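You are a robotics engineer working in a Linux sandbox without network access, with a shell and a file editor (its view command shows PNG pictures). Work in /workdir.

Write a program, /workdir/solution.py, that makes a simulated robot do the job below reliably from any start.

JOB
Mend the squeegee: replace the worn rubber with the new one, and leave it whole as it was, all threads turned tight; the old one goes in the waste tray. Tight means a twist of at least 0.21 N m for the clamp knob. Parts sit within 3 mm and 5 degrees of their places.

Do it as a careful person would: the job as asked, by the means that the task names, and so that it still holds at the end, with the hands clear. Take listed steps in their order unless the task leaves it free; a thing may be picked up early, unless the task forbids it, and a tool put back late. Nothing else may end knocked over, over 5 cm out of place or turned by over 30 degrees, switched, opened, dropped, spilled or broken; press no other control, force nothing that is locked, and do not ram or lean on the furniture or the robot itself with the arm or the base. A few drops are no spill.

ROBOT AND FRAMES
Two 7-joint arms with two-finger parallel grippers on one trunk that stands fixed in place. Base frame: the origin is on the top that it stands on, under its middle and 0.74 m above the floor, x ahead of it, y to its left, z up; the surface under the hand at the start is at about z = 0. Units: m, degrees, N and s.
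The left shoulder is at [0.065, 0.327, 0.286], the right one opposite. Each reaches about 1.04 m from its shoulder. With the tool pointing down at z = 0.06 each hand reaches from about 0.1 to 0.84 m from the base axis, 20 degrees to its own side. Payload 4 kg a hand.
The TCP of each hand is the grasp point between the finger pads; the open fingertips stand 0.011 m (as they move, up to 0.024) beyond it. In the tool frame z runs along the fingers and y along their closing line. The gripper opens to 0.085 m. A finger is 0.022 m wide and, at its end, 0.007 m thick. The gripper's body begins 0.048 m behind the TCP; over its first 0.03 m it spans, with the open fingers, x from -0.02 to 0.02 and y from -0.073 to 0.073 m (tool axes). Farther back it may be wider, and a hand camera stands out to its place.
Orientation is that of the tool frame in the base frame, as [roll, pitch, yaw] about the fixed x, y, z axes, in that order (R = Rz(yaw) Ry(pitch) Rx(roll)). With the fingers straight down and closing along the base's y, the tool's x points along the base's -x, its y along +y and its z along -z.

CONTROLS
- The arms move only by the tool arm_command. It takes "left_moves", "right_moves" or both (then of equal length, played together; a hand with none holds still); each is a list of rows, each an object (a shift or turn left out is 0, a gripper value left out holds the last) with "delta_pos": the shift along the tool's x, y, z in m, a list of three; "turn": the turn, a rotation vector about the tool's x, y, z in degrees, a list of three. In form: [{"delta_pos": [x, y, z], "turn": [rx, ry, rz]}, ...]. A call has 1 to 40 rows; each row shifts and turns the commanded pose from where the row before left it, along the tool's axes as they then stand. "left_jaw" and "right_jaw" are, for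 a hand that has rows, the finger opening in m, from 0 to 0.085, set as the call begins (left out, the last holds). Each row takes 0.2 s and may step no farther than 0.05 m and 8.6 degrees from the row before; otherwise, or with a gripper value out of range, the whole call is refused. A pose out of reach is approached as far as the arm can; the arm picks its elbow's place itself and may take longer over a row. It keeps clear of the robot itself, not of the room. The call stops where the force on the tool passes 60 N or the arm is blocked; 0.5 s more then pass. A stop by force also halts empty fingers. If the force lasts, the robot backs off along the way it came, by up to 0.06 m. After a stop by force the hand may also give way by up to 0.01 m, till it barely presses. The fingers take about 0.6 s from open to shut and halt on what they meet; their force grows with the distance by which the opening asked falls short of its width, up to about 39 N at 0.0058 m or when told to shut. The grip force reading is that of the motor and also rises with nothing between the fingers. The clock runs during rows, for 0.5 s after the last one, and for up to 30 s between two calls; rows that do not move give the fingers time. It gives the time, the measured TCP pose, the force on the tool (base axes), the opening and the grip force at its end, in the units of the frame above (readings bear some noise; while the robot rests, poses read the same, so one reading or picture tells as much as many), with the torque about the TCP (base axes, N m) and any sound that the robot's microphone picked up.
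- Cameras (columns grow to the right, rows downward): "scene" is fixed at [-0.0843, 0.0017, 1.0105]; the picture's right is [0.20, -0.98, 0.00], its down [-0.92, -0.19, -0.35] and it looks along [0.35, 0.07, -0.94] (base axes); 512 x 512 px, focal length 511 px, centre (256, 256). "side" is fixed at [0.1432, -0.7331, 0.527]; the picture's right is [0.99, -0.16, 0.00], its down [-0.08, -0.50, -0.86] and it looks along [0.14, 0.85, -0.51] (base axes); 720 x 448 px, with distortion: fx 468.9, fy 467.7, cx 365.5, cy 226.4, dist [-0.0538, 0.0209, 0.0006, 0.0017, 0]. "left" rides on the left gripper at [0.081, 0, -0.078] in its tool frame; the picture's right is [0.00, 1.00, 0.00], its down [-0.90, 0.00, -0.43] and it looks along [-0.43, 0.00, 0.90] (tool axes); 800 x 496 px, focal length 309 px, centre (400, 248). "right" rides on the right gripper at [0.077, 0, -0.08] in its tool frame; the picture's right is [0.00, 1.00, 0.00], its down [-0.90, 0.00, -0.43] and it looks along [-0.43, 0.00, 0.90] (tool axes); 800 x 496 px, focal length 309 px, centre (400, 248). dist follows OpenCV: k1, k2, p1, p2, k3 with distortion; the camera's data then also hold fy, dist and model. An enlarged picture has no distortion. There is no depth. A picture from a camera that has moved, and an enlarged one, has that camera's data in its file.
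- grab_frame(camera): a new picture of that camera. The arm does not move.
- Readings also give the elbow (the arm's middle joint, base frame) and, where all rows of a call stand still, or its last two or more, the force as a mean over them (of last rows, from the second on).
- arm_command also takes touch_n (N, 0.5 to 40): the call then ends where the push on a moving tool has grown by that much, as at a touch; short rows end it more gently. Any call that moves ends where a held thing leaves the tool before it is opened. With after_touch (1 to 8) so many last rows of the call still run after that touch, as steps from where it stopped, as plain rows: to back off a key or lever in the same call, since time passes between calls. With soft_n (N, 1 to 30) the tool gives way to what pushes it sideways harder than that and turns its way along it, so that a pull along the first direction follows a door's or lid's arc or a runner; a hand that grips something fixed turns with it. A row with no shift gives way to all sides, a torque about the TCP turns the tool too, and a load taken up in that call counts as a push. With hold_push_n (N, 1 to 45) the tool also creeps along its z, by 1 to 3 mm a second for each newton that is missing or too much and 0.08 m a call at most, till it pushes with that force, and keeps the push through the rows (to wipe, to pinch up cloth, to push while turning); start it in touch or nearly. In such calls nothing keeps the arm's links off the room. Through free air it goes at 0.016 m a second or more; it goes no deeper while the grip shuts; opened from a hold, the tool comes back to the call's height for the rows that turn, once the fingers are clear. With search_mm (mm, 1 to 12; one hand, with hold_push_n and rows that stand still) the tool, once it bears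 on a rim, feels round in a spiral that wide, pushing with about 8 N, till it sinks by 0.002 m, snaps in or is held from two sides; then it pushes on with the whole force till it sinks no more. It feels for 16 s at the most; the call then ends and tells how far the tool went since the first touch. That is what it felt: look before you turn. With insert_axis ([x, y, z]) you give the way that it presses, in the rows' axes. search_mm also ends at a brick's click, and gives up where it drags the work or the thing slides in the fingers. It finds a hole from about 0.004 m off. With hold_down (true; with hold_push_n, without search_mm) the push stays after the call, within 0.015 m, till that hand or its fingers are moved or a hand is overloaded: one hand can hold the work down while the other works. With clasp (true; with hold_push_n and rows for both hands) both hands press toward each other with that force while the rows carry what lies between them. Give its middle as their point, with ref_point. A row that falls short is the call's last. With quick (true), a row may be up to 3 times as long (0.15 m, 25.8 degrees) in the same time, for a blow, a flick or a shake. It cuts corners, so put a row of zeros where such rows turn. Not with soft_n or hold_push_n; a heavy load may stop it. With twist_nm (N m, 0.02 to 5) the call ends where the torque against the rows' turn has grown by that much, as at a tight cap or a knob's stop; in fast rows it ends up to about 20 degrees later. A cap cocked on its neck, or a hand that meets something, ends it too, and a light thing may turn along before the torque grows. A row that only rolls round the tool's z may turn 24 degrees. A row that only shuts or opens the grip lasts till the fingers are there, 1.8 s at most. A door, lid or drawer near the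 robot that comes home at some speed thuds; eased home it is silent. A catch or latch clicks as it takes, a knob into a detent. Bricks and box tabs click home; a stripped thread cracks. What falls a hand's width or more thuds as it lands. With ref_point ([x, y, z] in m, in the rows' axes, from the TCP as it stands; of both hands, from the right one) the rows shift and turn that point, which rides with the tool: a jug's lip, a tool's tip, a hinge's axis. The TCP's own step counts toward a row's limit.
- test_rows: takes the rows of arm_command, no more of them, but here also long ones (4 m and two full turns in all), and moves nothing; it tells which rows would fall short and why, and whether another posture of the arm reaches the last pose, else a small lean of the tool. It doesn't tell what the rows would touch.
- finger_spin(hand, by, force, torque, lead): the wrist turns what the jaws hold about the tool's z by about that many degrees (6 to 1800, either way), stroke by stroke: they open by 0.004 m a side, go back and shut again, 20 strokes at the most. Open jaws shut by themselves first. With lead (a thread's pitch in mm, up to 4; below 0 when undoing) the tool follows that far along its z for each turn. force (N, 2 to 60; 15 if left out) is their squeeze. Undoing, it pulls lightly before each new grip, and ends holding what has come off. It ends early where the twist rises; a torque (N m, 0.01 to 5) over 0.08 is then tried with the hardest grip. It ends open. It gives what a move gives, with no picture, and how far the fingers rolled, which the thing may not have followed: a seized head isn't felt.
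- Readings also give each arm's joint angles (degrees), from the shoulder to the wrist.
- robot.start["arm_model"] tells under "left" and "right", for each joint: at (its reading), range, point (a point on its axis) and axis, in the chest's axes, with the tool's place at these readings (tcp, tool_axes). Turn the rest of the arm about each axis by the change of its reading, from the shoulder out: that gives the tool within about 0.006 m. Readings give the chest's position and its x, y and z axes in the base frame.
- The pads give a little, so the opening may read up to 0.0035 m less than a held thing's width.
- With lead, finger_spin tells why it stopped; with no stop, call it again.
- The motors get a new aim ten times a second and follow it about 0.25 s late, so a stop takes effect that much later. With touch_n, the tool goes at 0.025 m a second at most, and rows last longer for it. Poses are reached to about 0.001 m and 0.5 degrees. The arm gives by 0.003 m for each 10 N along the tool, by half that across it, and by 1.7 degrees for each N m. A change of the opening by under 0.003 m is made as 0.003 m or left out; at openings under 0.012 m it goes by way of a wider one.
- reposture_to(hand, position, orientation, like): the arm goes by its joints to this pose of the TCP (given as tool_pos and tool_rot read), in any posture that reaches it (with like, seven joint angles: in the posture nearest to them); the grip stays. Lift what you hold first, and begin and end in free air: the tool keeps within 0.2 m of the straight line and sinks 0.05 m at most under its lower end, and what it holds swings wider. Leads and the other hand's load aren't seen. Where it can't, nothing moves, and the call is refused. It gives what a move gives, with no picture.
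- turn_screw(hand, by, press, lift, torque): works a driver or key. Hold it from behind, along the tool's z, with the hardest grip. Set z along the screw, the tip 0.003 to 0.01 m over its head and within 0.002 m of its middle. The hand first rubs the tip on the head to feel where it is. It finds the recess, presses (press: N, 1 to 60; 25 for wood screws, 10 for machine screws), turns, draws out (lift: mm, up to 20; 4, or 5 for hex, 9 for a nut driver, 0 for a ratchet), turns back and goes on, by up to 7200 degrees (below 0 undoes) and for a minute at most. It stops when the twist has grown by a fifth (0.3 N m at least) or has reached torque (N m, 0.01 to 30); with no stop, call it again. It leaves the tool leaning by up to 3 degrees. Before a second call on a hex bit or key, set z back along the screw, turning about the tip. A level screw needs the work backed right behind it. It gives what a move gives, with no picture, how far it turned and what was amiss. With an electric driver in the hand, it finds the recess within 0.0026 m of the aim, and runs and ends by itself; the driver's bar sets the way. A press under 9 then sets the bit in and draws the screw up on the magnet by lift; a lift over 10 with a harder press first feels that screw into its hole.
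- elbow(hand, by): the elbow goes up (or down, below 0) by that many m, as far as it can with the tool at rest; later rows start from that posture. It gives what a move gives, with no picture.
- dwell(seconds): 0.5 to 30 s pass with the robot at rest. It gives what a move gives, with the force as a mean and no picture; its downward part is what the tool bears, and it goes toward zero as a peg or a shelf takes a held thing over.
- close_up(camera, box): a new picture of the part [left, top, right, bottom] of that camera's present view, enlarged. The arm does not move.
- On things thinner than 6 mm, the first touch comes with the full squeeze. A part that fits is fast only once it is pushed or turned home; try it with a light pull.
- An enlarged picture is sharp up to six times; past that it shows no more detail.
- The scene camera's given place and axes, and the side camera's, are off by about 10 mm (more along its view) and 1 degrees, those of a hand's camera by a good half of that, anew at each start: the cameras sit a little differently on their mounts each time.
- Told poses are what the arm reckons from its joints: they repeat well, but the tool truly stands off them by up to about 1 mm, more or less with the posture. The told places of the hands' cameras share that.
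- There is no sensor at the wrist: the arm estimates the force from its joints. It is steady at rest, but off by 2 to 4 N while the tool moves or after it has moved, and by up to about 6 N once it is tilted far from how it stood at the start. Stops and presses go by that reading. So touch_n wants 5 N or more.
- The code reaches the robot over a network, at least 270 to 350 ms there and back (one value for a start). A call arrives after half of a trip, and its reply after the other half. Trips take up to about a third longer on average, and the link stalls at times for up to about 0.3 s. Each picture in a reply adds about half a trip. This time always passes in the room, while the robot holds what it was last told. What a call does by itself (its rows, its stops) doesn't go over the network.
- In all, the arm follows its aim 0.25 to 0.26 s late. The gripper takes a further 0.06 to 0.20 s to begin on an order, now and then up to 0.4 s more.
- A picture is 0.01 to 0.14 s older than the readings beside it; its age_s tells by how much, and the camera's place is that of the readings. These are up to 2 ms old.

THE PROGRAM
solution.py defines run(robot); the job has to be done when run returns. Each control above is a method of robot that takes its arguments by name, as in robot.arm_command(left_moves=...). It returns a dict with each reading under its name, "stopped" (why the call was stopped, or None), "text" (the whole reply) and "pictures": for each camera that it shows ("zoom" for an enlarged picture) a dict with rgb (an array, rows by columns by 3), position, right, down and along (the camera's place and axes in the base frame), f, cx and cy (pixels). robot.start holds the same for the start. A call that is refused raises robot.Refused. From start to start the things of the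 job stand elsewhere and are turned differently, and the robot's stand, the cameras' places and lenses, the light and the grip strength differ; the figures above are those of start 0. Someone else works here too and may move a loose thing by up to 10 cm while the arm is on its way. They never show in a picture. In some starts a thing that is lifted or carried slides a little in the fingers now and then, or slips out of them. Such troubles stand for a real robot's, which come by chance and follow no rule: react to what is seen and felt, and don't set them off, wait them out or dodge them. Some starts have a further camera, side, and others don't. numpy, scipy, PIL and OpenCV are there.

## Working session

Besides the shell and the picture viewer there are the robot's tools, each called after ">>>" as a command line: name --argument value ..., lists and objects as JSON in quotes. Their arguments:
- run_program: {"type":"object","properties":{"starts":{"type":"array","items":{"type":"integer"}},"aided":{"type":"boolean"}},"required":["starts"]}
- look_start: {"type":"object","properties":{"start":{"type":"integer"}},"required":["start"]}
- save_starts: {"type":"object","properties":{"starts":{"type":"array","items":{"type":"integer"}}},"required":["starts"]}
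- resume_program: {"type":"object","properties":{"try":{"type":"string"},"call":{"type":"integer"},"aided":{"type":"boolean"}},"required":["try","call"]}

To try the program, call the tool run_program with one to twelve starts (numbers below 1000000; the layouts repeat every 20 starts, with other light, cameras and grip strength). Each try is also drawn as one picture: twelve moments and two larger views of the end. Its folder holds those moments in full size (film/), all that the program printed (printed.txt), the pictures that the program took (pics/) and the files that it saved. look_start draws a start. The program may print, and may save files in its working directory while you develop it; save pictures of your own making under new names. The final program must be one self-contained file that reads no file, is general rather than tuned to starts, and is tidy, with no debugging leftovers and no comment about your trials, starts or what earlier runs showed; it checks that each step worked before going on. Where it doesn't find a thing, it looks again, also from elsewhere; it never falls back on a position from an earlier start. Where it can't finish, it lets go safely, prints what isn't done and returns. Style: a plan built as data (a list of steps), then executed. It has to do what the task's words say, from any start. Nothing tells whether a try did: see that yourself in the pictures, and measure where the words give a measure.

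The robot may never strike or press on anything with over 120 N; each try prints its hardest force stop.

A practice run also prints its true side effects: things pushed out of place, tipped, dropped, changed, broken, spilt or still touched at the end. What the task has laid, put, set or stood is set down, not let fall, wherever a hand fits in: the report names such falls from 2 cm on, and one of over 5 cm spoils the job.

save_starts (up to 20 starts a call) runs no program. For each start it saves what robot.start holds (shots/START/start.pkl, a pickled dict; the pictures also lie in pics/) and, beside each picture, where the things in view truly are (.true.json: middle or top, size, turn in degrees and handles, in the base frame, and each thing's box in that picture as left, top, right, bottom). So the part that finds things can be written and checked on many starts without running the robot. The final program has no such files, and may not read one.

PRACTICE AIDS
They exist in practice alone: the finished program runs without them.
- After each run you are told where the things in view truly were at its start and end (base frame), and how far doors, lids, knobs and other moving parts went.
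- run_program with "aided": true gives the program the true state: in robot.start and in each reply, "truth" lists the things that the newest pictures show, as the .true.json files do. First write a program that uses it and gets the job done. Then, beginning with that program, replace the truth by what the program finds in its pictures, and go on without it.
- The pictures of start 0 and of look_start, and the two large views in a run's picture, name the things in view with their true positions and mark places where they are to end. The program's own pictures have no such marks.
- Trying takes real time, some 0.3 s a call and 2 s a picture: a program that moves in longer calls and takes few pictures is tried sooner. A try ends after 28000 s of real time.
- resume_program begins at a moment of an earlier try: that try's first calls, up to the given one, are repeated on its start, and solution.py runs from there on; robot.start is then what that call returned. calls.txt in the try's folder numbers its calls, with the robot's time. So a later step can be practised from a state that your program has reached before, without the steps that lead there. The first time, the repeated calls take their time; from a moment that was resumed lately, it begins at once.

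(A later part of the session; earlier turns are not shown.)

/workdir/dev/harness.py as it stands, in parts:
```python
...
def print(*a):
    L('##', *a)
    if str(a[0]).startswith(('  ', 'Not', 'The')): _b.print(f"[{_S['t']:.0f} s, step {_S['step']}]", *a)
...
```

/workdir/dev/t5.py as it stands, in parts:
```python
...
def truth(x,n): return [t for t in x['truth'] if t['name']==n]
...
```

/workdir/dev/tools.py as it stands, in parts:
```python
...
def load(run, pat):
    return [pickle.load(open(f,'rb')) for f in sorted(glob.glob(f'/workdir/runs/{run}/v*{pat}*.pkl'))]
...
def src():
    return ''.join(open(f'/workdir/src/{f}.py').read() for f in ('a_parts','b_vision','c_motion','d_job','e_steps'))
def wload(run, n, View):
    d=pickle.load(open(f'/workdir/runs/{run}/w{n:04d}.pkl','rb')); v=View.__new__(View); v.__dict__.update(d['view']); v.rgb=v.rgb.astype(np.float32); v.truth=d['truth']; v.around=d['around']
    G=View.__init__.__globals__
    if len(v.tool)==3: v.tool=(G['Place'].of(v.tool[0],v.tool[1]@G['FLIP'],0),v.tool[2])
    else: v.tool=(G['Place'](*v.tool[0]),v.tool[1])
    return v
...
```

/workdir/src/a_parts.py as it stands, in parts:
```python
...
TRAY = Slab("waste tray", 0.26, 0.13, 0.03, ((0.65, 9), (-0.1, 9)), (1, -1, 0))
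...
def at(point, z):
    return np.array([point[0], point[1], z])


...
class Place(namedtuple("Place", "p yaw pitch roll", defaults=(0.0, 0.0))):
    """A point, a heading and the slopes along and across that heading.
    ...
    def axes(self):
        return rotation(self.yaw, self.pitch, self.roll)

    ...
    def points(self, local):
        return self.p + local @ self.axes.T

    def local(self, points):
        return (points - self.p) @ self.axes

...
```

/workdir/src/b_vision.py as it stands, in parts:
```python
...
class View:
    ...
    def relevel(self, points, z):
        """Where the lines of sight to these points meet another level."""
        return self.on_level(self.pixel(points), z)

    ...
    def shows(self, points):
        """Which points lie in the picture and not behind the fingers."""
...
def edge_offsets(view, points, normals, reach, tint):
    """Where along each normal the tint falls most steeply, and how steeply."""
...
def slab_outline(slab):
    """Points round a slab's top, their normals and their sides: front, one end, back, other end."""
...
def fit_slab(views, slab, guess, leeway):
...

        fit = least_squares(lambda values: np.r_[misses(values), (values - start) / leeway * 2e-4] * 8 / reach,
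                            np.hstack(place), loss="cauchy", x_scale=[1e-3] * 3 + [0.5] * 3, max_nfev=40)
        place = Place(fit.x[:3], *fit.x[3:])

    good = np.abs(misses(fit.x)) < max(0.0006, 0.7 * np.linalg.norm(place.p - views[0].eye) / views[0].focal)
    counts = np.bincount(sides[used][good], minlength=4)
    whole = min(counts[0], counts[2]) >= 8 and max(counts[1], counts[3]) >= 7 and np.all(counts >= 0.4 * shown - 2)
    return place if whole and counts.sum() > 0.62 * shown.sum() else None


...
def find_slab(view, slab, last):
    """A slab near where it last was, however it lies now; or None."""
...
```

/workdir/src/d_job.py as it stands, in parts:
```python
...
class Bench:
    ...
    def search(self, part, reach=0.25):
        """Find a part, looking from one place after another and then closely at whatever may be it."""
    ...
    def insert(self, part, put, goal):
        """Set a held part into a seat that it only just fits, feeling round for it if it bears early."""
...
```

```bash
cd /workdir; ls runs | tail -20; grep -n "" runs/028_start9/log.txt | sed -n '60,220p' | cut -c1-230; ls runs/028_start9 | head -50
```

```text
025_start14
025_start16
025_start216
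025_start7
026_start10
026_start15
026_start18
026_start2
027_start1
027_start13
027_start2
027_start4
027_start6
027_start9
028_start1
028_start13
028_start14
028_start2
028_start6
028_start9
60:[508 #246]   sight second knob at [274.4 -17.   21. ] ypr 0.0 0.0 0.0 ERR [ 0.4  0.  -0.5] -40.0 tilt 0
61:[508 #246]   state 5 new
62:[508 #247]   choose right cost 1.1 ([274.0, -17.0, 32.0], 0, 0, 0) ([250.0, -9.0, 32.0], 0, 0, 0)
63:[515 #251]   sight second knob at [274.4 -17.2  21. ] ypr 0.0 0.0 0.0 ERR [ 0.4 -0.2 -0.5] -40.0 tilt 0
64:[519 #253]   lower [ 0.   0.3 -0.1] [0.3 0.1 0.1] [43, 38, -17, 119, 23, 27, 102]
65:[522 #256]   in hand w=0.03 [ -0.5   0.1 -10.9] [ 0.2  0.  -0.1] second knob at [274.2 -16.9  21. ] ypr 0.0 -0.0 0.0 ERR [ 0.2  0.1 -0.5] -40.0 tilt 0
66:[527 #260]   in hand w=0.03 [ -0.2  -0.1 -11.1] [ 0.2  0.  -0.1] second knob at [249.5  -8.4  30.4] ypr 0.4 -0.1 -0.3 ERR [-0.5 -0.4 -0.1] -39.6 tilt 0
67:[527 #260]   settle [-0.3  0.2  0. ] [ 0.2 -0.1 -0.2]
68:[530 #261]   > arm_command stopped in row 7 (right hand): touch
69:[530 #261]   lower [0.1 0.2 3.7] [ 0.2 -0.1 -0.2] [47, 37, -17, 120, 24, 26, 98]
70:[534 #265]   sight second knob at [249.8  -8.2  21. ] ypr 0.0 0.0 0.0 ERR [-0.2 -0.2 -0.5] -40.0 tilt 0
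71:[534 #265]   rolls 120:-0.05:30.4:30.0 120:0.05:30.4:150.0 120:-0.11:30.8:-89.0 120:-0.08:30.0:33.0 120:-0.10:30.4:154.0 120:-0.12:30.8:-85.0 120:-0.13:29.6:35.0 120:-0.04:30.8:156.0 120:-0.03:30.8:-82.0 120:-0.14:29.6:39.0 120
72:[534 #265] STEP clear_away clamp bar
73:[534 #265]   state 6 clear_away
74:[534 #266]   choose right cost 3.0 ([364.0, 18.0, 60.0], -91, 0, 0) ([170.0, 20.0, 31.0], -91, 0, 0)
75:[542 #270]   sight clamp bar at [363.2  10.2  34.5] ypr -90.4 0.0 0.0 ERR [0.2 0.2 0. ] -0.4 tilt 0
76:[546 #272]   lower [-0.2  0.2 -1. ] [-0.  -0.1  0.1] [49, 39, 0, 102, 0, 39, 41]
77:[549 #275]   in hand w=0.014 [  8.4  -0.4 -25.6] [0.  0.3 0. ] clamp bar at [362.9  10.   34.2] ypr -90.3 0.2 0.1 ERR [-0.1  0.  -0.3] -0.3 tilt 0
78:[552 #277] DROP clamp bar 3 13 [318.2  18.9  71.6]
79:[555 #279] ##    TEST drop
80:[560 #283]   sight clamp bar at [259.   12.7   5. ] ypr -96.0 0.0 0.0 ERR [ 0.  -0.3 -0.5] -0.0 tilt 0
81:[560 #283]   state 6 clear_away
82:[560 #284]   choose right cost 2.2 ([260.0, 21.0, 31.0], -96, 0, 0) ([170.0, 20.0, 31.0], -91, 0, 0)
83:[564 #287]   sight clamp bar at [259.2  12.8   5. ] ypr -96.0 0.0 0.0 ERR [ 0.2 -0.2 -0.5] -0.0 tilt 0
84:[568 #289]   lower [-0.  -0.5  0.3] [ 0.1 -0.1  0. ] [62, 38, 2, 114, -3, 28, 27]
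85:[570 #292]   in hand w=0.014 [  8.4  -0.5 -26.9] [-0.1 -0.5 -0. ] clamp bar at [258.8  12.3   4.7] ypr -96.0 0.0 -0.0 ERR [-0.2 -0.7 -0.8] 0.0 tilt 0
86:[577 #296]   in hand w=0.014 [  8.3  -0.3 -26.5] [ 0.  -0.8 -0. ] clamp bar at [174.1  16.   25.8] ypr -90.6 -0.1 0.4 ERR [ 0.   0.  -0.7] -0.6 tilt 1
87:[581 #298]   settle [-1.3  0.9 -0.4] [-0.2  0.4  0.1]
88:[582 #299]   > arm_command stopped in row 2 (right hand): touch
89:[582 #299]   lower [-1.8  0.7 24.3] [-0.   0.4 -0. ] [73, 32, 1, 122, -2, 25, 18]
90:[582 #299] ##    something is in the way of the clamp bar
91:[582 #300]   choose right cost 6.1 ([169.0, 21.0, 52.0], -91, 1, 0) ([102.0, 151.0, 32.0], -91, 1, 0)
92:[588 #304]   in hand w=0.014 [  8.4  -0.5 -26.4] [-0.1 -1.1 -0. ] clamp bar at [101.6 142.3 110. ] ypr -90.8 -0.4 0.1 ERR [-0.4 -0.6 -0.5] 0.2 tilt 1
93:[591 #305]   settle [-0.1  0.2 -0.1] [-0.1  0.1 -0. ]
94:[604 #307]   > arm_command stopped in row 15 (right hand): touch
95:[604 #307]   lower [0.2 0.1 3.8] [ 0.3  0.1 -0. ] [86, 43, 1, 100, -1, 36, 6]
96:[608 #311]   sight clamp bar at [101.9 143.6   5. ] ypr -90.3 0.0 0.0 ERR [-0.1 -0.4 -0.5] -0.3 tilt 0
97:[612 #313]   state 6 clear_away
98:[612 #314]   choose right cost 5.3 ([102.0, 152.0, 33.0], -90, 10, 0) ([102.0, 151.0, 33.0], -91, 10, 0)
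99:[617 #318]   sight clamp bar at [102.2 143.3   5. ] ypr -90.3 0.0 0.0 ERR [ 0.2 -0.7 -0.5] -0.3 tilt 0
100:[620 #320]   lower [ 0.2  0.2 -0.5] [ 0.  -0.2 -0.1] [84, 40, -1, 109, -1, 21, 7]
101:[623 #323]   in hand w=0.014 [ 12.6  -0.6 -25.8] [-0.2 -9.8  0. ] clamp bar at [102.  143.5   4.6] ypr -90.4 0.1 0.4 ERR [ 0.  -0.6 -0.9] -0.4 tilt 0
102:[628 #327]   in hand w=0.014 [ 12.8  -0.5 -25.7] [-0.1 -9.9  0. ] clamp bar at [102.  143.2  15. ] ypr -90.4 0.0 -0.1 ERR [-0.  -0.8 -0.5] -0.4 tilt 0
103:[628 #327]   settle [0.5 0.1 0. ] [ 0.3  0.  -0.1]
104:[631 #328]   > arm_command stopped in row 8 (right hand): touch
105:[631 #328]   lower [-0.  -0.1  3.7] [-0.2  0.1 -0.1] [84, 40, -1, 110, -1, 20, 6]
106:[635 #332]   sight clamp bar at [101.8 143.4   5. ] ypr -90.8 0.0 0.0 ERR [ 0.8 -0.6 -0.5] 0.2 tilt 0
107:[635 #332] STEP throw_out_worn 
108:[635 #332]   state 7 throw_out_worn
109:[650 #339]   retired right [-19, 2, 58, 96, -2, 84, 62]
110:[650 #340]   choose left cost 12.5 ([340.0, 2.0, 42.0], 89, 0, 0) ([261.0, -283.0, 26.0], 101, 0, 0)
111:[664 #347]   sight waste tray at [ 258.5 -278.4   30. ] ypr -79.8 0.0 0.0 ERR [ 0.5 -0.4  0. ] -0.8 tilt 0
112:[670 #351]   sight worn rubber at [339.5   8.9  30. ] ypr -90.7 0.0 0.0 ERR [ 0.5 -1.1 -0. ] -0.7 tilt 0
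113:[674 #353]   lower [ 0.9 -0.3 -0.1] [-0.1 -0.3  0. ] [48, 39, -3, 108, 4, 33, 38]
114:[677 #356]   in hand w=0.048 [  9.4  -0.  -12.7] [-180.3   -0.5   -0.1] worn rubber at [339.2  10.   29.5] ypr -91.0 -0.7 0.0 ERR [ 0.2 -0.1 -0.5] -1.0 tilt 0
115:[683 #358] DROP worn rubber 15 20 [ 279.7 -216.7   63.3]
116:[687 #360] ##    TEST drop
117:[697 #369]   sight worn rubber at [ 278.2 -213.5   27.9] ypr -82.8 9.3 0.9 ASKEW ERR [ 0.2  0.3 -1. ] -0.8 tilt 9
118:[697 #369]   state 7 throw_out_worn
119:[697 #370]   choose left cost 12.1 ([279.0, -223.0, 39.0], 97, -9, -1) ([260.0, -286.0, 26.0], 100, 0, 0)
120:[700 #373]   spot waste tray at [ 258.  -278.7   30. ] ypr -79.8 -0.0 -0.0 ASKEW ERR [0.  0.3 0. ] -0.8 tilt 0
121:[700 #373]   sight waste tray at [ 258.  -278.7   30. ] ypr -79.8 -0.0 -0.0 ASKEW ERR [0.  0.3 0. ] -0.8 tilt 0
122:[711 #382]   sight worn rubber at [ 277.6 -213.3   28.4] ypr -82.7 8.9 -0.2 ASKEW ERR [-0.6  0.5 -0.6] -0.7 tilt 9
123:[716 #384]   lower [ 0.2  0.6 -1.4] [-0.2 -0.1  0.2] [70, 61, 1, 59, 1, 69, 13]
124:[724 #388]   in hand w=0.0512 [  7.1   1.8 -18.1] [-179.9    0.1   -0. ] worn rubber at [ 276.5 -213.7   20.1] ypr -82.4 8.9 -0.2 ASKEW ERR [-0.6  1.1 -8.8] -0.4 tilt 9
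125:[731 #392]   in hand w=0.0508 [  7.    1.7 -16.9] [-180.5   -0.1   -0. ] worn rubber at [ 257.5 -279.    50.3] ypr -80.4 -0.1 0.2 ASKEW ERR [-0.5  0.  -7.7] -0.4 tilt 0
126:[733 #393]   settle [ 0.4 -0.2  0. ] [-0.1 -0.1 -0.3]
127:[738 #394]   > arm_command stopped in row 19 (left hand): touch
128:[739 #395]   > arm_command stopped in row 3 (left hand): touch
129:[739 #395]   lower [ 0.6 -0.1 10.2] [-0.1 -0.   0.3] [72, 61, 0, 56, 0, 63, 8]
130:[749 #404]   sight worn rubber at [ 257.4 -279.6   27.6] ypr -80.3 8.9 1.3 ASKEW ERR [-0.6  0.2 -1.3] -1.3 tilt 9
131:[752 #407]   spot waste tray at [ 228.1 -322.4   30. ] ypr -79.8 -0.0 -0.0 ASKEW ERR [-3.9 21.6  0. ] -0.8 tilt 0
132:[752 #407]   sight waste tray at [ 228.1 -322.4   30. ] ypr -79.8 -0.0 -0.0 ASKEW ERR [-3.9 21.6  0. ] -0.8 tilt 0
133:[752 #407] ##    the waste tray does not lie as expected
134:[755 #409]   state 7 throw_out_worn
135:[755 #410]   choose left cost 13.3 ([259.0, -290.0, 40.0], 100, 1, -1) ([230.0, -330.0, 28.0], 100, 10, 0)
136:[758 #413]   sight waste tray at [ 232.9 -343.7   30. ] ypr -80.0 0.0 0.0 ERR [0.9 0.3 0. ] -1.0 tilt 0
137:[769 #422]   sight worn rubber at [ 257.7 -279.4   27.6] ypr -80.3 8.9 1.3 ASKEW ERR [-0.4  0.4 -1.3] -1.3 tilt 9
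138:[774 #424]   lower [-0.7  0.3  0.6] [ 0.1  0.  -0.4] [73, 61, 0, 58, 1, 60, 7]
139:[782 #428]   in hand w=0.0512 [  8.6   2.  -19.9] [-180.5   11.3   -0. ] worn rubber at [ 256.7 -281.7   19.3] ypr -80.6 10.2 1.2 ASKEW ERR [-0.3 -0.8 -9.6] -0.6 tilt 9
140:[789 #432]   in hand w=0.0508 [  8.8   1.8 -18.3] [-180.6   10.9   -0. ] worn rubber at [ 233.  -343.5   51.4] ypr -80.1 -0.4 0.3 ASKEW ERR [ 0.1 -2.5 -7.6] -0.1 tilt 1
141:[792 #434]   settle [-0.5 -0.3  0. ] [0.  0.2 0. ]
142:[797 #435]   > arm_command stopped in row 19 (left hand): touch
143:[799 #436]   > arm_command stopped in row 3 (left hand): touch
144:[799 #436]   lower [-0.1  0.3  9.8] [ 0.1 -0.5  0.3] [74, 61, -2, 57, 0, 52, 4]
145:[803 #441]   > test_rows left hand would fall short: row 1 (row 1: the arm would meet the robot's body; short by 0.006 m and 0.0 degrees; no clear posture reaches the last pose from here; it does with the tool turned by [-12.0
146:[809 #446]   sight worn rubber at [ 231.  -339.5   29.8] ypr -80.6 5.6 1.1 ASKEW ERR [-1.   3.   0.8] -1.6 tilt 9
147:[812 #449]   spot waste tray at [ 204.8 -398.4   30. ] ypr -79.8 -0.0 -0.0 ASKEW ERR [-1.2  6.6  0. ] -0.8 tilt 0
148:[812 #449]   sight waste tray at [ 204.8 -398.4   30. ] ypr -79.8 -0.0 -0.0 ASKEW ERR [-1.2  6.6  0. ] -0.8 tilt 0
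149:[812 #449] ##    the waste tray does not lie as expected
150:[815 #451]   state 7 throw_out_worn
151:[815 #452]   choose left cost 17.4 ([232.0, -349.0, 43.0], 99, 4, -1) ([206.0, -406.0, 28.0], 100, 10, 0)
152:[819 #455]   sight waste tray at [ 206.9 -405.8   30. ] ypr -80.1 0.0 0.0 ERR [ 0.9 -0.8  0. ] -1.1 tilt 0
153:[824 #460]   > test_rows left hand would fall short: row 1 (row 1: the arm would meet the robot's body; short by 0.009 m and 0.0 degrees; no clear posture reaches the last pose from here; it does with the tool turned by [-12.0
154:[830 #465]   sight worn rubber at [ 230.9 -340.3   30. ] ypr -80.7 6.4 0.9 ASKEW ERR [-1.1  2.2  1.1] -1.7 tilt 9
155:[834 #467]   lower [-0.2  0.5 -0.2] [-0.   0.  -0.4] [76, 67, -2, 44, 3, 66, 4]
156:[843 #471]   in hand w=0.0512 [  6.7   2.1 -22. ] [-180.3   14.    -0. ] worn rubber at [ 230.  -345.    18.8] ypr -80.9 10.3 1.1 ASKEW ERR [ -0.1  -1.1 -10.1] -0.9 tilt 9
157:[848 #473] ##    the worn rubber has slipped out
158:[854 #478]   > test_rows left hand would fall short: row 1 (row 1: the arm would meet the other arm; short by 0.011 m and 0.0 degrees; no clear posture reaches the last pose from here; it does with the tool turned by [-12.0, 8
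159:[860 #483]   sight worn rubber at [ 218.6 -392.9   27.9] ypr -88.8 7.3 -0.6 ASKEW ERR [ 0.5  1.8 -1. ] -0.8 tilt 9
160:[860 #483]   state 7 throw_out_worn
161:[860 #484]   choose left cost 18.8 ([219.0, -403.0, 41.0], 91, 13, 1) ([208.0, -414.0, 29.0], 100, 20, 0)
162:[863 #487]   sight waste tray at [ 185.5 -450.1   30. ] ypr -88.6 0.0 0.0 ERR [ 0.5  0.9 -0. ] -0.6 tilt 0
163:[863 #487] ##    the waste tray does not lie as expected
164:[866 #489]   state 7 throw_out_worn
165:[868 #490]   > arm_command left hand out of reach, approached as far as the arm can: row 3 (row 3: the arm would meet the other arm; short by 0.026 m and 4.0 degrees)
166:[869 #491]   > arm_command left hand out of reach, approached as far as the arm can: row 1 (row 1: the arm would meet the other arm; short by 0.04 m and 5.0 degrees)
167:[879 #495]   retired left [-27, 2, 49, 96, -1, 83, 61]
168:[879 #496]   choose right cost 17.0 ([219.0, -387.0, 44.0], -89, 35, -1) ([185.0, -442.0, 29.0], -89, 28, 0)
169:[886 #500]   sight waste tray at [ 185.2 -450.4   30. ] ypr -88.1 0.0 0.0 ERR [ 0.2  0.6 -0. ] -0.1 tilt 0
170:[897 #509]   sight worn rubber at [ 218.7 -394.8   27.2] ypr -88.2 8.8 0.6 ASKEW ERR [ 0.7 -0.  -1.7] -0.2 tilt 9
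171:[902 #511]   lower [ 0.4 -0.6 -0.2] [-0.1 -0.1 -0.1] [-74, 45, -23, 136, -9, 32, 153]
172:[910 #515]   in hand w=0.0508 [ 13.3  -1.6 -15.6] [ -0.2 -28.3   0.2] worn rubber at [ 217.6 -389.6   20.9] ypr -88.6 8.6 0.8 ASKEW ERR [ 0.6  5.2 -8.1] -0.6 tilt 9
173:[916 #517] ##    the worn rubber has slipped out
174:[927 #526]   sight worn rubber at [ 195.9 -433.6   26.7] ypr -106.4 8.4 0.3 ASKEW ERR [ 1.2  0.  -2.3] -0.4 tilt 9
175:[927 #526]   state 7 throw_out_worn
176:[927 #527]   choose right cost 17.1 ([197.0, -428.0, 42.0], -106, 36, 0) ([185.0, -442.0, 29.0], -88, 28, 0)
177:[930 #530]   sight waste tray at [ 148.5 -472.7   30. ] ypr -107.3 0.0 0.0 ERR [ 0.5  0.3 -0. ] -0.3 tilt 0
178:[930 #530] ##    the waste tray does not lie as expected
179:[933 #532]   state 7 throw_out_worn
180:[933 #533]   choose right cost 17.8 ([186.0, -469.0, 36.0], -106, 28, 0) ([138.0, -506.0, 29.0], -107, 20, 0)
181:[936 #536]   sight waste tray at [ 148.7 -473.1   30. ] ypr -107.2 0.0 0.0 ERR [ 0.7 -0.1  0. ] -0.2 tilt 0
182:[947 #545]   sight worn rubber at [ 196.1 -433.4   27.2] ypr -106.3 8.4 0.2 ASKEW ERR [ 1.3  0.3 -1.7] -0.3 tilt 9
183:[952 #547]   lower [-0.6 -0.2  0.6] [0.2 0.1 0. ] [-88, 40, -19, 136, -8, 29, 152]
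184:[960 #551]   in hand w=0.0508 [-28.3   0.5 -24.7] [ -0.2 -19.8   0. ] worn rubber at [ 196.2 -433.4   27.1] ypr -106.2 8.4 0.0 ASKEW ERR [ 2.4  0.3 -1.8] -0.2 tilt 9
185:[965 #553] ##    the worn rubber has slipped out
186:[975 #562]   sight worn rubber at [ 157.9 -471.5   26.7] ypr -123.2 8.2 0.1 ASKEW ERR [ 1.3  0.1 -2.3] -0.2 tilt 8
187:[975 #562]   state 7 throw_out_worn
188:[975 #563]   choose right cost 17.9 ([138.0, -502.0, 36.0], -123, 28, 0) ([138.0, -507.0, 29.0], -107, 20, 0)
189:[978 #566]   sight waste tray at [ 101.6 -496.1   30. ] ypr -122.4 0.0 0.0 ERR [0.6 0.9 0. ] -0.4 tilt 0
190:[978 #566] ##    the waste tray does not lie as expected
191:[982 #568]   state 7 throw_out_worn
192:[982 #569]   choose right cost 16.6 ([161.0, -467.0, 42.0], -123, 36, 0) ([106.0, -489.0, 29.0], -122, 28, 0)
193:[985 #572]   sight waste tray at [ 101.5 -496.4   30. ] ypr -122.4 0.0 0.0 ERR [0.5 0.6 0. ] -0.4 tilt 0
194:[996 #581]   sight worn rubber at [ 157.7 -471.3   27. ] ypr -123.2 8.1 0.1 ASKEW ERR [ 1.1  0.3 -1.9] -0.2 tilt 8
195:[1000 #583]   lower [ 0.6 -0.3  0.3] [ 0.1 -0.5 -0.1] [-106, 44, -22, 137, -11, 31, 153]
196:[1008 #587]   in hand w=0.0508 [ 15.7  -1.7 -15.6] [  0.2 -25.6  -0.2] worn rubber at [ 158.9 -468.2   19.7] ypr -123.0 10.1 -0.1 ASKEW ERR [ 2.4  3.5 -8.2] 0.0 tilt 8
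197:[1014 #589] ##    the worn rubber has slipped out
198:[1024 #598]   sight worn rubber at [ 115.6 -495.2   26.5] ypr -143.6 8.1 -0.0 ASKEW ERR [ 1.2  0.2 -1.5] -0.6 tilt 8
199:[1024 #598] ## Not done throw_out_worn
200:[1028 #599]   retired right [-98, 3, -25, 94, 2, 83, 58]
201:[1028 #599] Traceback (most recent call last):
202:  File "solution.py", line 1675, in run
203:    elif _TEST: _TEST(Mending(robot))
204:                ~~~~~^^^^^^^^^^^^^^^^
205:  File "solution.py", line 1713, in _TEST
206:    _go(job, job.throw_out_worn); _go(job, job.seat, job.new, SLOT_Y, SLOT_TOP); _go(job, job.seat, job.bar, BAR_Y, BAR_TOP)
207:    ~~~^^^^^^^^^^^^^^^^^^^^^^^^^
208:  File "solution.py", line 1708, in _go
209:    print('Not done', action.__name__); job.retire(); raise SystemError('test failed')
210:                                                      ^^^^^^^^^^^^^^^^^^^^^^^^^^^^^^^^
211:SystemError: test failed
212:
calls.txt
film
film.png
log.txt
pics
printed.txt
solution.py
state0000.z
state0001.z
state0003.z
state0012.z
state0066.z
state0126.z
state0157.z
state0185.z
state0246.z
state0265.z
state0283.z
state0313.z
state0332.z
state0369.z
state0409.z
state0451.z
state0483.z
state0489.z
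state0526.z
state0532.z
state0562.z
state0568.z
w0020.pkl
w0024.pkl
w0028.pkl
w0032.pkl
w0036.pkl
w0050.pkl
w0054.pkl
w0058.pkl
w0062.pkl
w0066.pkl
w0070.pkl
w0113.pkl
w0121.pkl
w0125.pkl
w0133.pkl
w0137.pkl
w0150.pkl
w0154.pkl
w0162.pkl
w0166.pkl
w0180.pkl
```

```bash
cd /workdir; cat dev/tools.py; ls runs/028_start9/*.pkl | sed -n '38,62p'; python3 - <<'E'
import pickle,glob,numpy as np,cv2
ims=[]
fs=[f for f in sorted(glob.glob('runs/028_start9/w0*.pkl')) if 370<=int(f[-8:-4])<=408]
print(fs)
for f in fs:
    d=pickle.load(open(f,'rb')); im=d['view']['rgb'].copy(); im=cv2.resize(im,(800,496)); cv2.putText(im,f[-9:],(10,30),0,1,(255,255,0),2); ims.append(im)
while len(ims)%2: ims.append(ims[0]*0)
cv2.imwrite('/tmp/a.png',np.vstack([np.hstack(ims[i:i+2]) for i in range(0,len(ims),2)])[...,::-1])
d=pickle.load(open(fs[2],'rb')); print(d['truth']['waste tray'],d['truth']['worn rubber'])
E
```

```text
import pickle, glob, numpy as np, cv2
from PIL import Image
def load(run, pat):
    return [pickle.load(open(f,'rb')) for f in sorted(glob.glob(f'/workdir/runs/{run}/v*{pat}*.pkl'))]
def sheet(ims, cols, sc=1.0, out='/tmp/a.png'):
    ims=[cv2.resize(np.ascontiguousarray(i if i.ndim==3 else np.dstack([i]*3)),None,fx=sc,fy=sc,interpolation=cv2.INTER_AREA if sc<1 else cv2.INTER_CUBIC) for i in ims]
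    h=max(i.shape[0] for i in ims); w=max(i.shape[1] for i in ims)
    M=np.zeros((h*((len(ims)+cols-1)//cols),w*cols,3),np.uint8)
    for k,i in enumerate(ims): M[(k//cols)*h:(k//cols)*h+i.shape[0],(k%cols)*w:(k%cols)*w+i.shape[1]]=i
    Image.fromarray(M).save(out)
def src():
    return ''.join(open(f'/workdir/src/{f}.py').read() for f in ('a_parts','b_vision','c_motion','d_job','e_steps'))
def wload(run, n, View):
    d=pickle.load(open(f'/workdir/runs/{run}/w{n:04d}.pkl','rb')); v=View.__new__(View); v.__dict__.update(d['view']); v.rgb=v.rgb.astype(np.float32); v.truth=d['truth']; v.around=d['around']
    G=View.__init__.__globals__
    if len(v.tool)==3: v.tool=(G['Place'].of(v.tool[0],v.tool[1]@G['FLIP'],0),v.tool[2])
    else: v.tool=(G['Place'](*v.tool[0]),v.tool[1])
    return v
def wims(run, ns):
    return [pickle.load(open(f'/workdir/runs/{run}/w{n:04d}.pkl','rb'))['view']['rgb'] for n in ns]
runs/028_start9/w0311.pkl
runs/028_start9/w0318.pkl
runs/028_start9/w0323.pkl
runs/028_start9/w0327.pkl
runs/028_start9/w0332.pkl
runs/028_start9/w0347.pkl
runs/028_start9/w0351.pkl
runs/028_start9/w0356.pkl
runs/028_start9/w0364.pkl
runs/028_start9/w0368.pkl
runs/028_start9/w0373.pkl
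runs/028_start9/w0377.pkl
runs/028_start9/w0381.pkl
runs/028_start9/w0388.pkl
runs/028_start9/w0392.pkl
runs/028_start9/w0399.pkl
runs/028_start9/w0403.pkl
runs/028_start9/w0407.pkl
runs/028_start9/w0413.pkl
runs/028_start9/w0417.pkl
runs/028_start9/w0421.pkl
runs/028_start9/w0428.pkl
runs/028_start9/w0432.pkl
runs/028_start9/w0440.pkl
runs/028_start9/w0445.pkl
['runs/028_start9/w0373.pkl', 'runs/028_start9/w0377.pkl', 'runs/028_start9/w0381.pkl', 'runs/028_start9/w0388.pkl', 'runs/028_start9/w0392.pkl', 'runs/028_start9/w0399.pkl', 'runs/028_start9/w0403.pkl', 'runs/028_start9/w0407.pkl']
[{'name': 'waste tray', 'centre': [0.258, -0.279, 0.015], 'size': [0.26, 0.13, 0.03], 'yaw': -79.0, 'tilt': 0, 'foot_top_z': [0.0, 0.03]}] [{'name': 'worn rubber', 'centre': [0.278, -0.213, 0.024], 'size': [0.2, 0.05, 0.01], 'yaw': -82.0, 'tilt': 9, 'foot_top_z': [0.004, 0.045]}]
```

View /tmp/a.png

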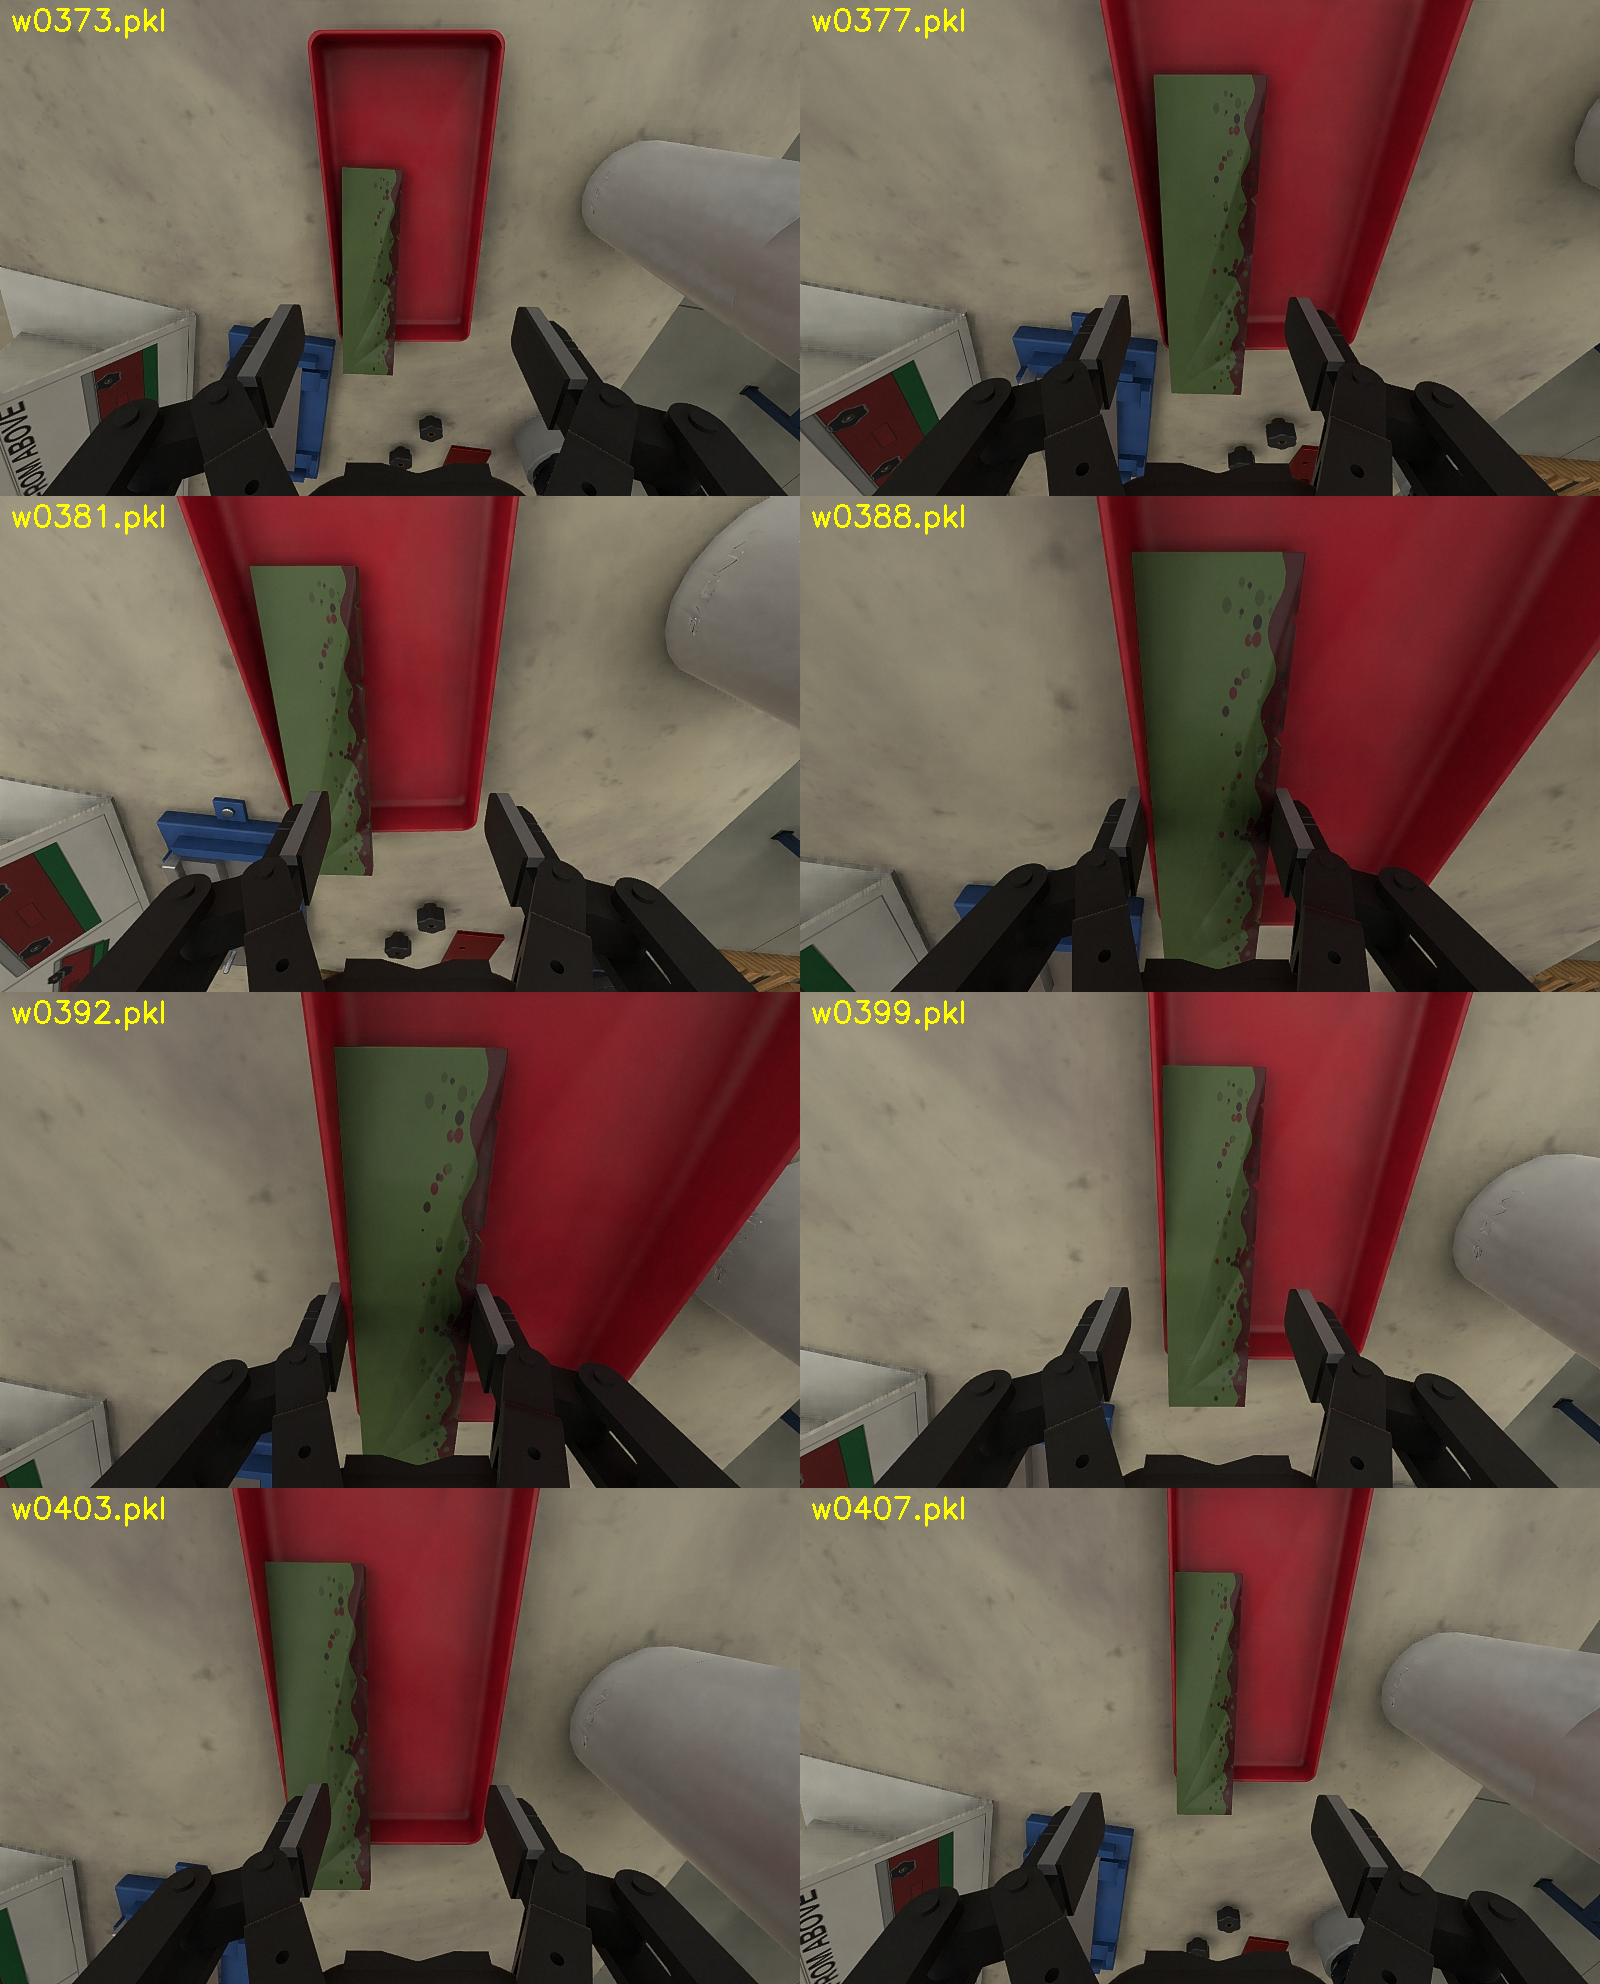

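```bash
cd /workdir; grep -h "in hand w=" runs/0{19,21,22,25,26,27,28}_*/log.txt 2>/dev/null | python3 -c "
import sys,re,collections
d=collections.defaultdict(collections.Counter)
for l in sys.stdin:
    m=re.search(r'w=([\d.]+).*\] (first knob|second knob|clamp bar|worn rubber|new rubber) at',l)
    if m: d[m[2].split()[-1] if 'knob' in m[2] else m[2]][float(m[1])]+=1
for k,c in d.items(): print(k,sorted(c.items()))
"
cat > /tmp/t.py <<'E'
import sys; sys.path.insert(0,'/workdir/dev')
import tools
s=tools.src().replace("    return place if whole and counts.sum()","    print(counts,shown,place)\n    return place if whole and counts.sum()")
exec(s)
for n in (373,407,413):
    v=tools.wload('028_start9',n,View); t=v.truth['waste tray'][0]; print(n,t)
    print(find_slab(v,TRAY,Place(np.array([.2585,-.2784,.03]),-79.8)))
E
python3 /tmp/t.py
```

```text
knob [(0.0294, 4), (0.0295, 19), (0.0296, 35), (0.0297, 10), (0.0299, 18), (0.03, 21), (0.0301, 4), (0.0303, 9), (0.0304, 73), (0.0307, 68), (0.0308, 93), (0.0309, 9), (0.0311, 5), (0.0312, 5), (0.0313, 8), (0.0328, 2)]
clamp bar [(0.0139, 74), (0.014, 133), (0.0141, 68), (0.0541, 1), (0.0567, 2), (0.0568, 6), (0.0569, 4), (0.057, 2), (0.0571, 6), (0.0572, 4), (0.0573, 10)]
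worn rubber [(0.0475, 6), (0.0476, 5), (0.0477, 4), (0.0479, 12), (0.048, 22), (0.0481, 16), (0.0508, 5), (0.0512, 3)]
new rubber [(0.0476, 7), (0.0477, 6), (0.0479, 12), (0.048, 23), (0.0481, 17), (0.0484, 2), (0.0485, 2)]
373 {'name': 'waste tray', 'centre': [0.258, -0.279, 0.015], 'size': [0.26, 0.13, 0.03], 'yaw': -79.0, 'tilt': 0, 'foot_top_z': [0.0, 0.03]}
[40  0  6 16] [40. 16. 40. 16.] Place(p=array([ 0.25870163, -0.27781883,  0.02999976]), yaw=np.float64(-79.80314055843199), pitch=np.float64(-0.00012588757351114825), roll=np.float64(3.548774333095789e-05))
[40  0 40 16] [40. 16. 40. 16.] Place(p=array([ 0.25840758, -0.27825057,  0.02735924]), yaw=np.float64(-79.85307446316331), pitch=np.float64(6.361891384184532e-05), roll=np.float64(-2.1812047390224588e-05))
[40  0  7 16] [40. 16. 40. 16.] Place(p=array([ 0.25871392, -0.27781656,  0.02999976]), yaw=np.float64(-79.80947537625094), pitch=np.float64(-0.00012175062015639526), roll=np.float64(3.3829418213996465e-05))
[40  0  7 16] [40. 16. 40. 16.] Place(p=array([ 0.25871058, -0.2778154 ,  0.02999976]), yaw=np.float64(-79.81020323372768), pitch=np.float64(-0.0001211174107343263), roll=np.float64(3.273161378872349e-05))
None
407 {'name': 'waste tray', 'centre': [0.232, -0.344, 0.015], 'size': [0.26, 0.13, 0.03], 'yaw': -79.0, 'tilt': 0, 'foot_top_z': [0.0, 0.03]}
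[35  0 34  0] [37. 16. 40.  0.] Place(p=array([-0.04853016,  1.25305147,  0.03      ]), yaw=np.float64(-80.03879129838332), pitch=np.float64(0.05801601635837549), roll=np.float64(3.371673368184089e-06))
[34  9  7  0] [34. 16. 34.  0.] Place(p=array([ 0.23252091, -0.34352284,  0.02999986]), yaw=np.float64(-79.94688308010409), pitch=np.float64(-6.286146604600576e-05), roll=np.float64(0.00010933327424526755))
None
413 {'name': 'waste tray', 'centre': [0.232, -0.344, 0.015], 'size': [0.26, 0.13, 0.03], 'yaw': -79.0, 'tilt': 0, 'foot_top_z': [0.0, 0.03]}
[40 10 38 16] [40. 16. 40. 16.] Place(p=array([ 0.23278943, -0.34332849,  0.02820301]), yaw=np.float64(-80.04661577268598), pitch=np.float64(7.720995553788615e-05), roll=np.float64(8.629171858463519e-06))
Place(p=array([ 0.23278943, -0.34332849,  0.02820301]), yaw=np.float64(-80.04661577268598), pitch=np.float64(7.720995553788615e-05), roll=np.float64(8.629171858463519e-06))
```

```bash
cd /workdir; for r in runs/0{19,21,25,27,28}_*; do echo $r $(grep -c "sight waste tray" $r/log.txt) $(grep -c "sight waste tray.*ASKEW" $r/log.txt); done | tr '\n' ';'; echo; grep -h "w=0.0328\|w=0.0541" runs/0*/log.txt | cut -c1-200; grep -l "w=0.0328\|w=0.0541" runs/0*/log.txt
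cat > /tmp/t.py <<'E'
import sys,glob,re; sys.path.insert(0,'/workdir/dev')
import tools
exec(tools.src())
np.set_printoptions(precision=1,suppress=True,linewidth=200)
def probe(run,n):
    v=tools.wload(run,n,View); t=v.truth['waste tray'][0]
    p=find_slab(v,TRAY,Place(at(t['centre'],.03),t['yaw']))
    p=p or Place(at(t['centre'],.03),t['yaw']-.8)
    p=p._replace(p=v.relevel(p.p,.03))
    o,nn,s=slab_outline(TRAY); pts=p.points(o); out=nn@p.axes.T
    off,st=edge_offsets(v,pts,out,0.005,TRAY.tint); vis=v.shows(pts)
    print(run,n,p.local(v.eye)*1e3,[ (int((vis&(s==k)).sum()), round(float(np.median(off[vis&(s==k)])*1e3),1) if (vis&(s==k)).any() else None) for k in range(4)])
probe('028_start9',373); probe('028_start9',347); probe('028_start9',413)
for r in sorted(glob.glob('runs/025_*'))+sorted(glob.glob('runs/028_start[16]*')):
    for l in open(r+'/log.txt'):
        m=re.match(r'\[\d+ #(\d+)\]\s+sight waste tray',l)
        if m:
            try: probe(r[5:],int(m[1]))
            except FileNotFoundError: pass
E
python3 /tmp/t.py
```

```text
runs/019_start14 2 0;runs/019_start3 2 0;runs/019_start5 2 0;runs/019_start9 2 0;runs/021_start100 2 2;runs/021_start101 2 0;runs/021_start102 2 1;runs/021_start104 2 0;runs/021_start106 2 0;runs/021_start107 2 0;runs/021_start108 2 0;runs/021_start110 2 0;runs/021_start111 2 0;runs/021_start112 2 0;runs/021_start113 2 0;runs/021_start115 2 1;runs/025_start14 2 0;runs/025_start16 2 0;runs/025_start216 2 0;runs/025_start7 2 0;runs/027_start1 0 0;runs/027_start13 0 0;runs/027_start2 3 0;runs/027_start4 3 0;runs/027_start6 0 0;runs/027_start9 3 0;runs/028_start1 3 0;runs/028_start13 3 0;runs/028_start14 3 0;runs/028_start2 3 0;runs/028_start6 3 2;runs/028_start9 12 3;
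[1220 #761]   in hand w=0.0328 [-0.2  0.3 -9. ] [11.9  0.1  0.1] first knob at [133.3 118.7  19.8] ypr 12.0 0.0 0.0 ASKEW ERR [-2.7 -2.3 -3.7] -34.0 tilt 41
[1224 #765]   in hand w=0.0328 [-0.2  0.3 -9. ] [11.9  0.1  0.1] first knob at [120.9 121.   30.5] ypr 12.0 0.0 0.0 ASKEW ERR [-3.1 -2.  -3. ] -34.0 tilt 41
[869 #529]   in hand w=0.0541 [ 75.9  -0.  -12.5] [-180.1    0.6   -0. ] clamp bar at [170.6  61.2  14.1] ypr -90.4 -0.3 0.0 ASKEW ERR [ 2.6 -3.8 -8.4] -0.4 tilt 23
runs/027_start2/log.txt
runs/027_start6/log.txt
028_start9 373 [ 87.8   4.1 238.7] [(40, -1.0), (16, -0.1), (40, 0.2), (16, -1.0)]
028_start9 347 [ 85.8   9.1 239.4] [(40, -0.4), (16, -0.6), (40, -0.4), (16, -0.6)]
028_start9 413 [ 50.8   3.  251. ] [(40, -0.4), (16, -0.5), (40, -0.4), (16, -0.9)]
025_start14 226 [ 74.9  -6.3 243.9] [(40, -0.5), (16, -0.6), (40, -0.4), (16, -0.7)]
025_start14 250 [ 67.   -6.4 242.8] [(40, -0.5), (16, -0.8), (40, -0.5), (16, -0.8)]
025_start16 224 [-75.3   4.7 226. ] [(40, -0.5), (0, None), (40, -0.4), (16, -0.5)]
025_start16 247 [-78.4   0.6 228. ] [(40, -0.5), (16, -0.5), (40, -0.4), (16, -0.4)]
025_start216 236 [ 85.2 -13.5 230.2] [(40, -0.5), (16, -0.9), (40, -0.5), (16, -0.7)]
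025_start216 259 [ 87.9  -2.9 228.2] [(40, -0.5), (16, -0.7), (40, -0.4), (16, -0.6)]
025_start7 175 [ 23.   -3.5 264.9] [(35, -0.3), (0, None), (34, -0.1), (16, 0.1)]
025_start7 197 [-10.1  -0.9 264.4] [(40, -0.2), (0, None), (40, -0.2), (16, 0.1)]
028_start1 305 [ 61.4  -6.4 243.3] [(40, -0.3), (16, -0.2), (40, -0.2), (16, -0.5)]
028_start1 338 [-88.8   1.5 233.4] [(40, -0.4), (16, -0.5), (40, -0.1), (16, -0.1)]
028_start1 374 [-88.1  -0.1 235.4] [(40, -0.2), (16, -0.2), (40, -0.4), (16, -0.5)]
028_start13 303 [ 66.2  -4.9 247.8] [(40, -0.5), (16, -0.9), (40, -0.4), (16, -0.9)]
028_start13 329 [ 52.8  -0.6 256.7] [(40, -0.4), (16, -0.2), (40, -0.3), (16, -0.8)]
028_start13 366 [ 33.9  -0.5 255.9] [(40, -0.4), (16, -0.6), (40, -0.3), (16, -0.7)]
028_start14 377 [ 74.1  -6.6 244.5] [(40, -0.5), (16, -0.8), (40, -0.4), (16, -0.7)]
028_start14 403 [ 74.6  -6.3 244.8] [(40, -0.4), (16, -0.5), (40, -0.3), (16, -0.7)]
028_start14 432 [ 65.2  -6.8 244.1] [(40, -0.4), (16, -0.8), (40, -0.3), (16, -0.6)]
028_start6 417 [ 80.3   1.  224.5] [(40, -0.4), (16, -0.0), (40, -0.6), (16, -1.2)]
028_start6 438 [ 86.5  -2.1 222.5] [(40, -0.8), (16, -0.4), (40, -0.2), (16, -0.4)]
028_start6 461 [ 82.6  -0.7 223.9] [(40, -0.6), (16, -0.2), (40, -0.3), (16, -1.1)]
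```

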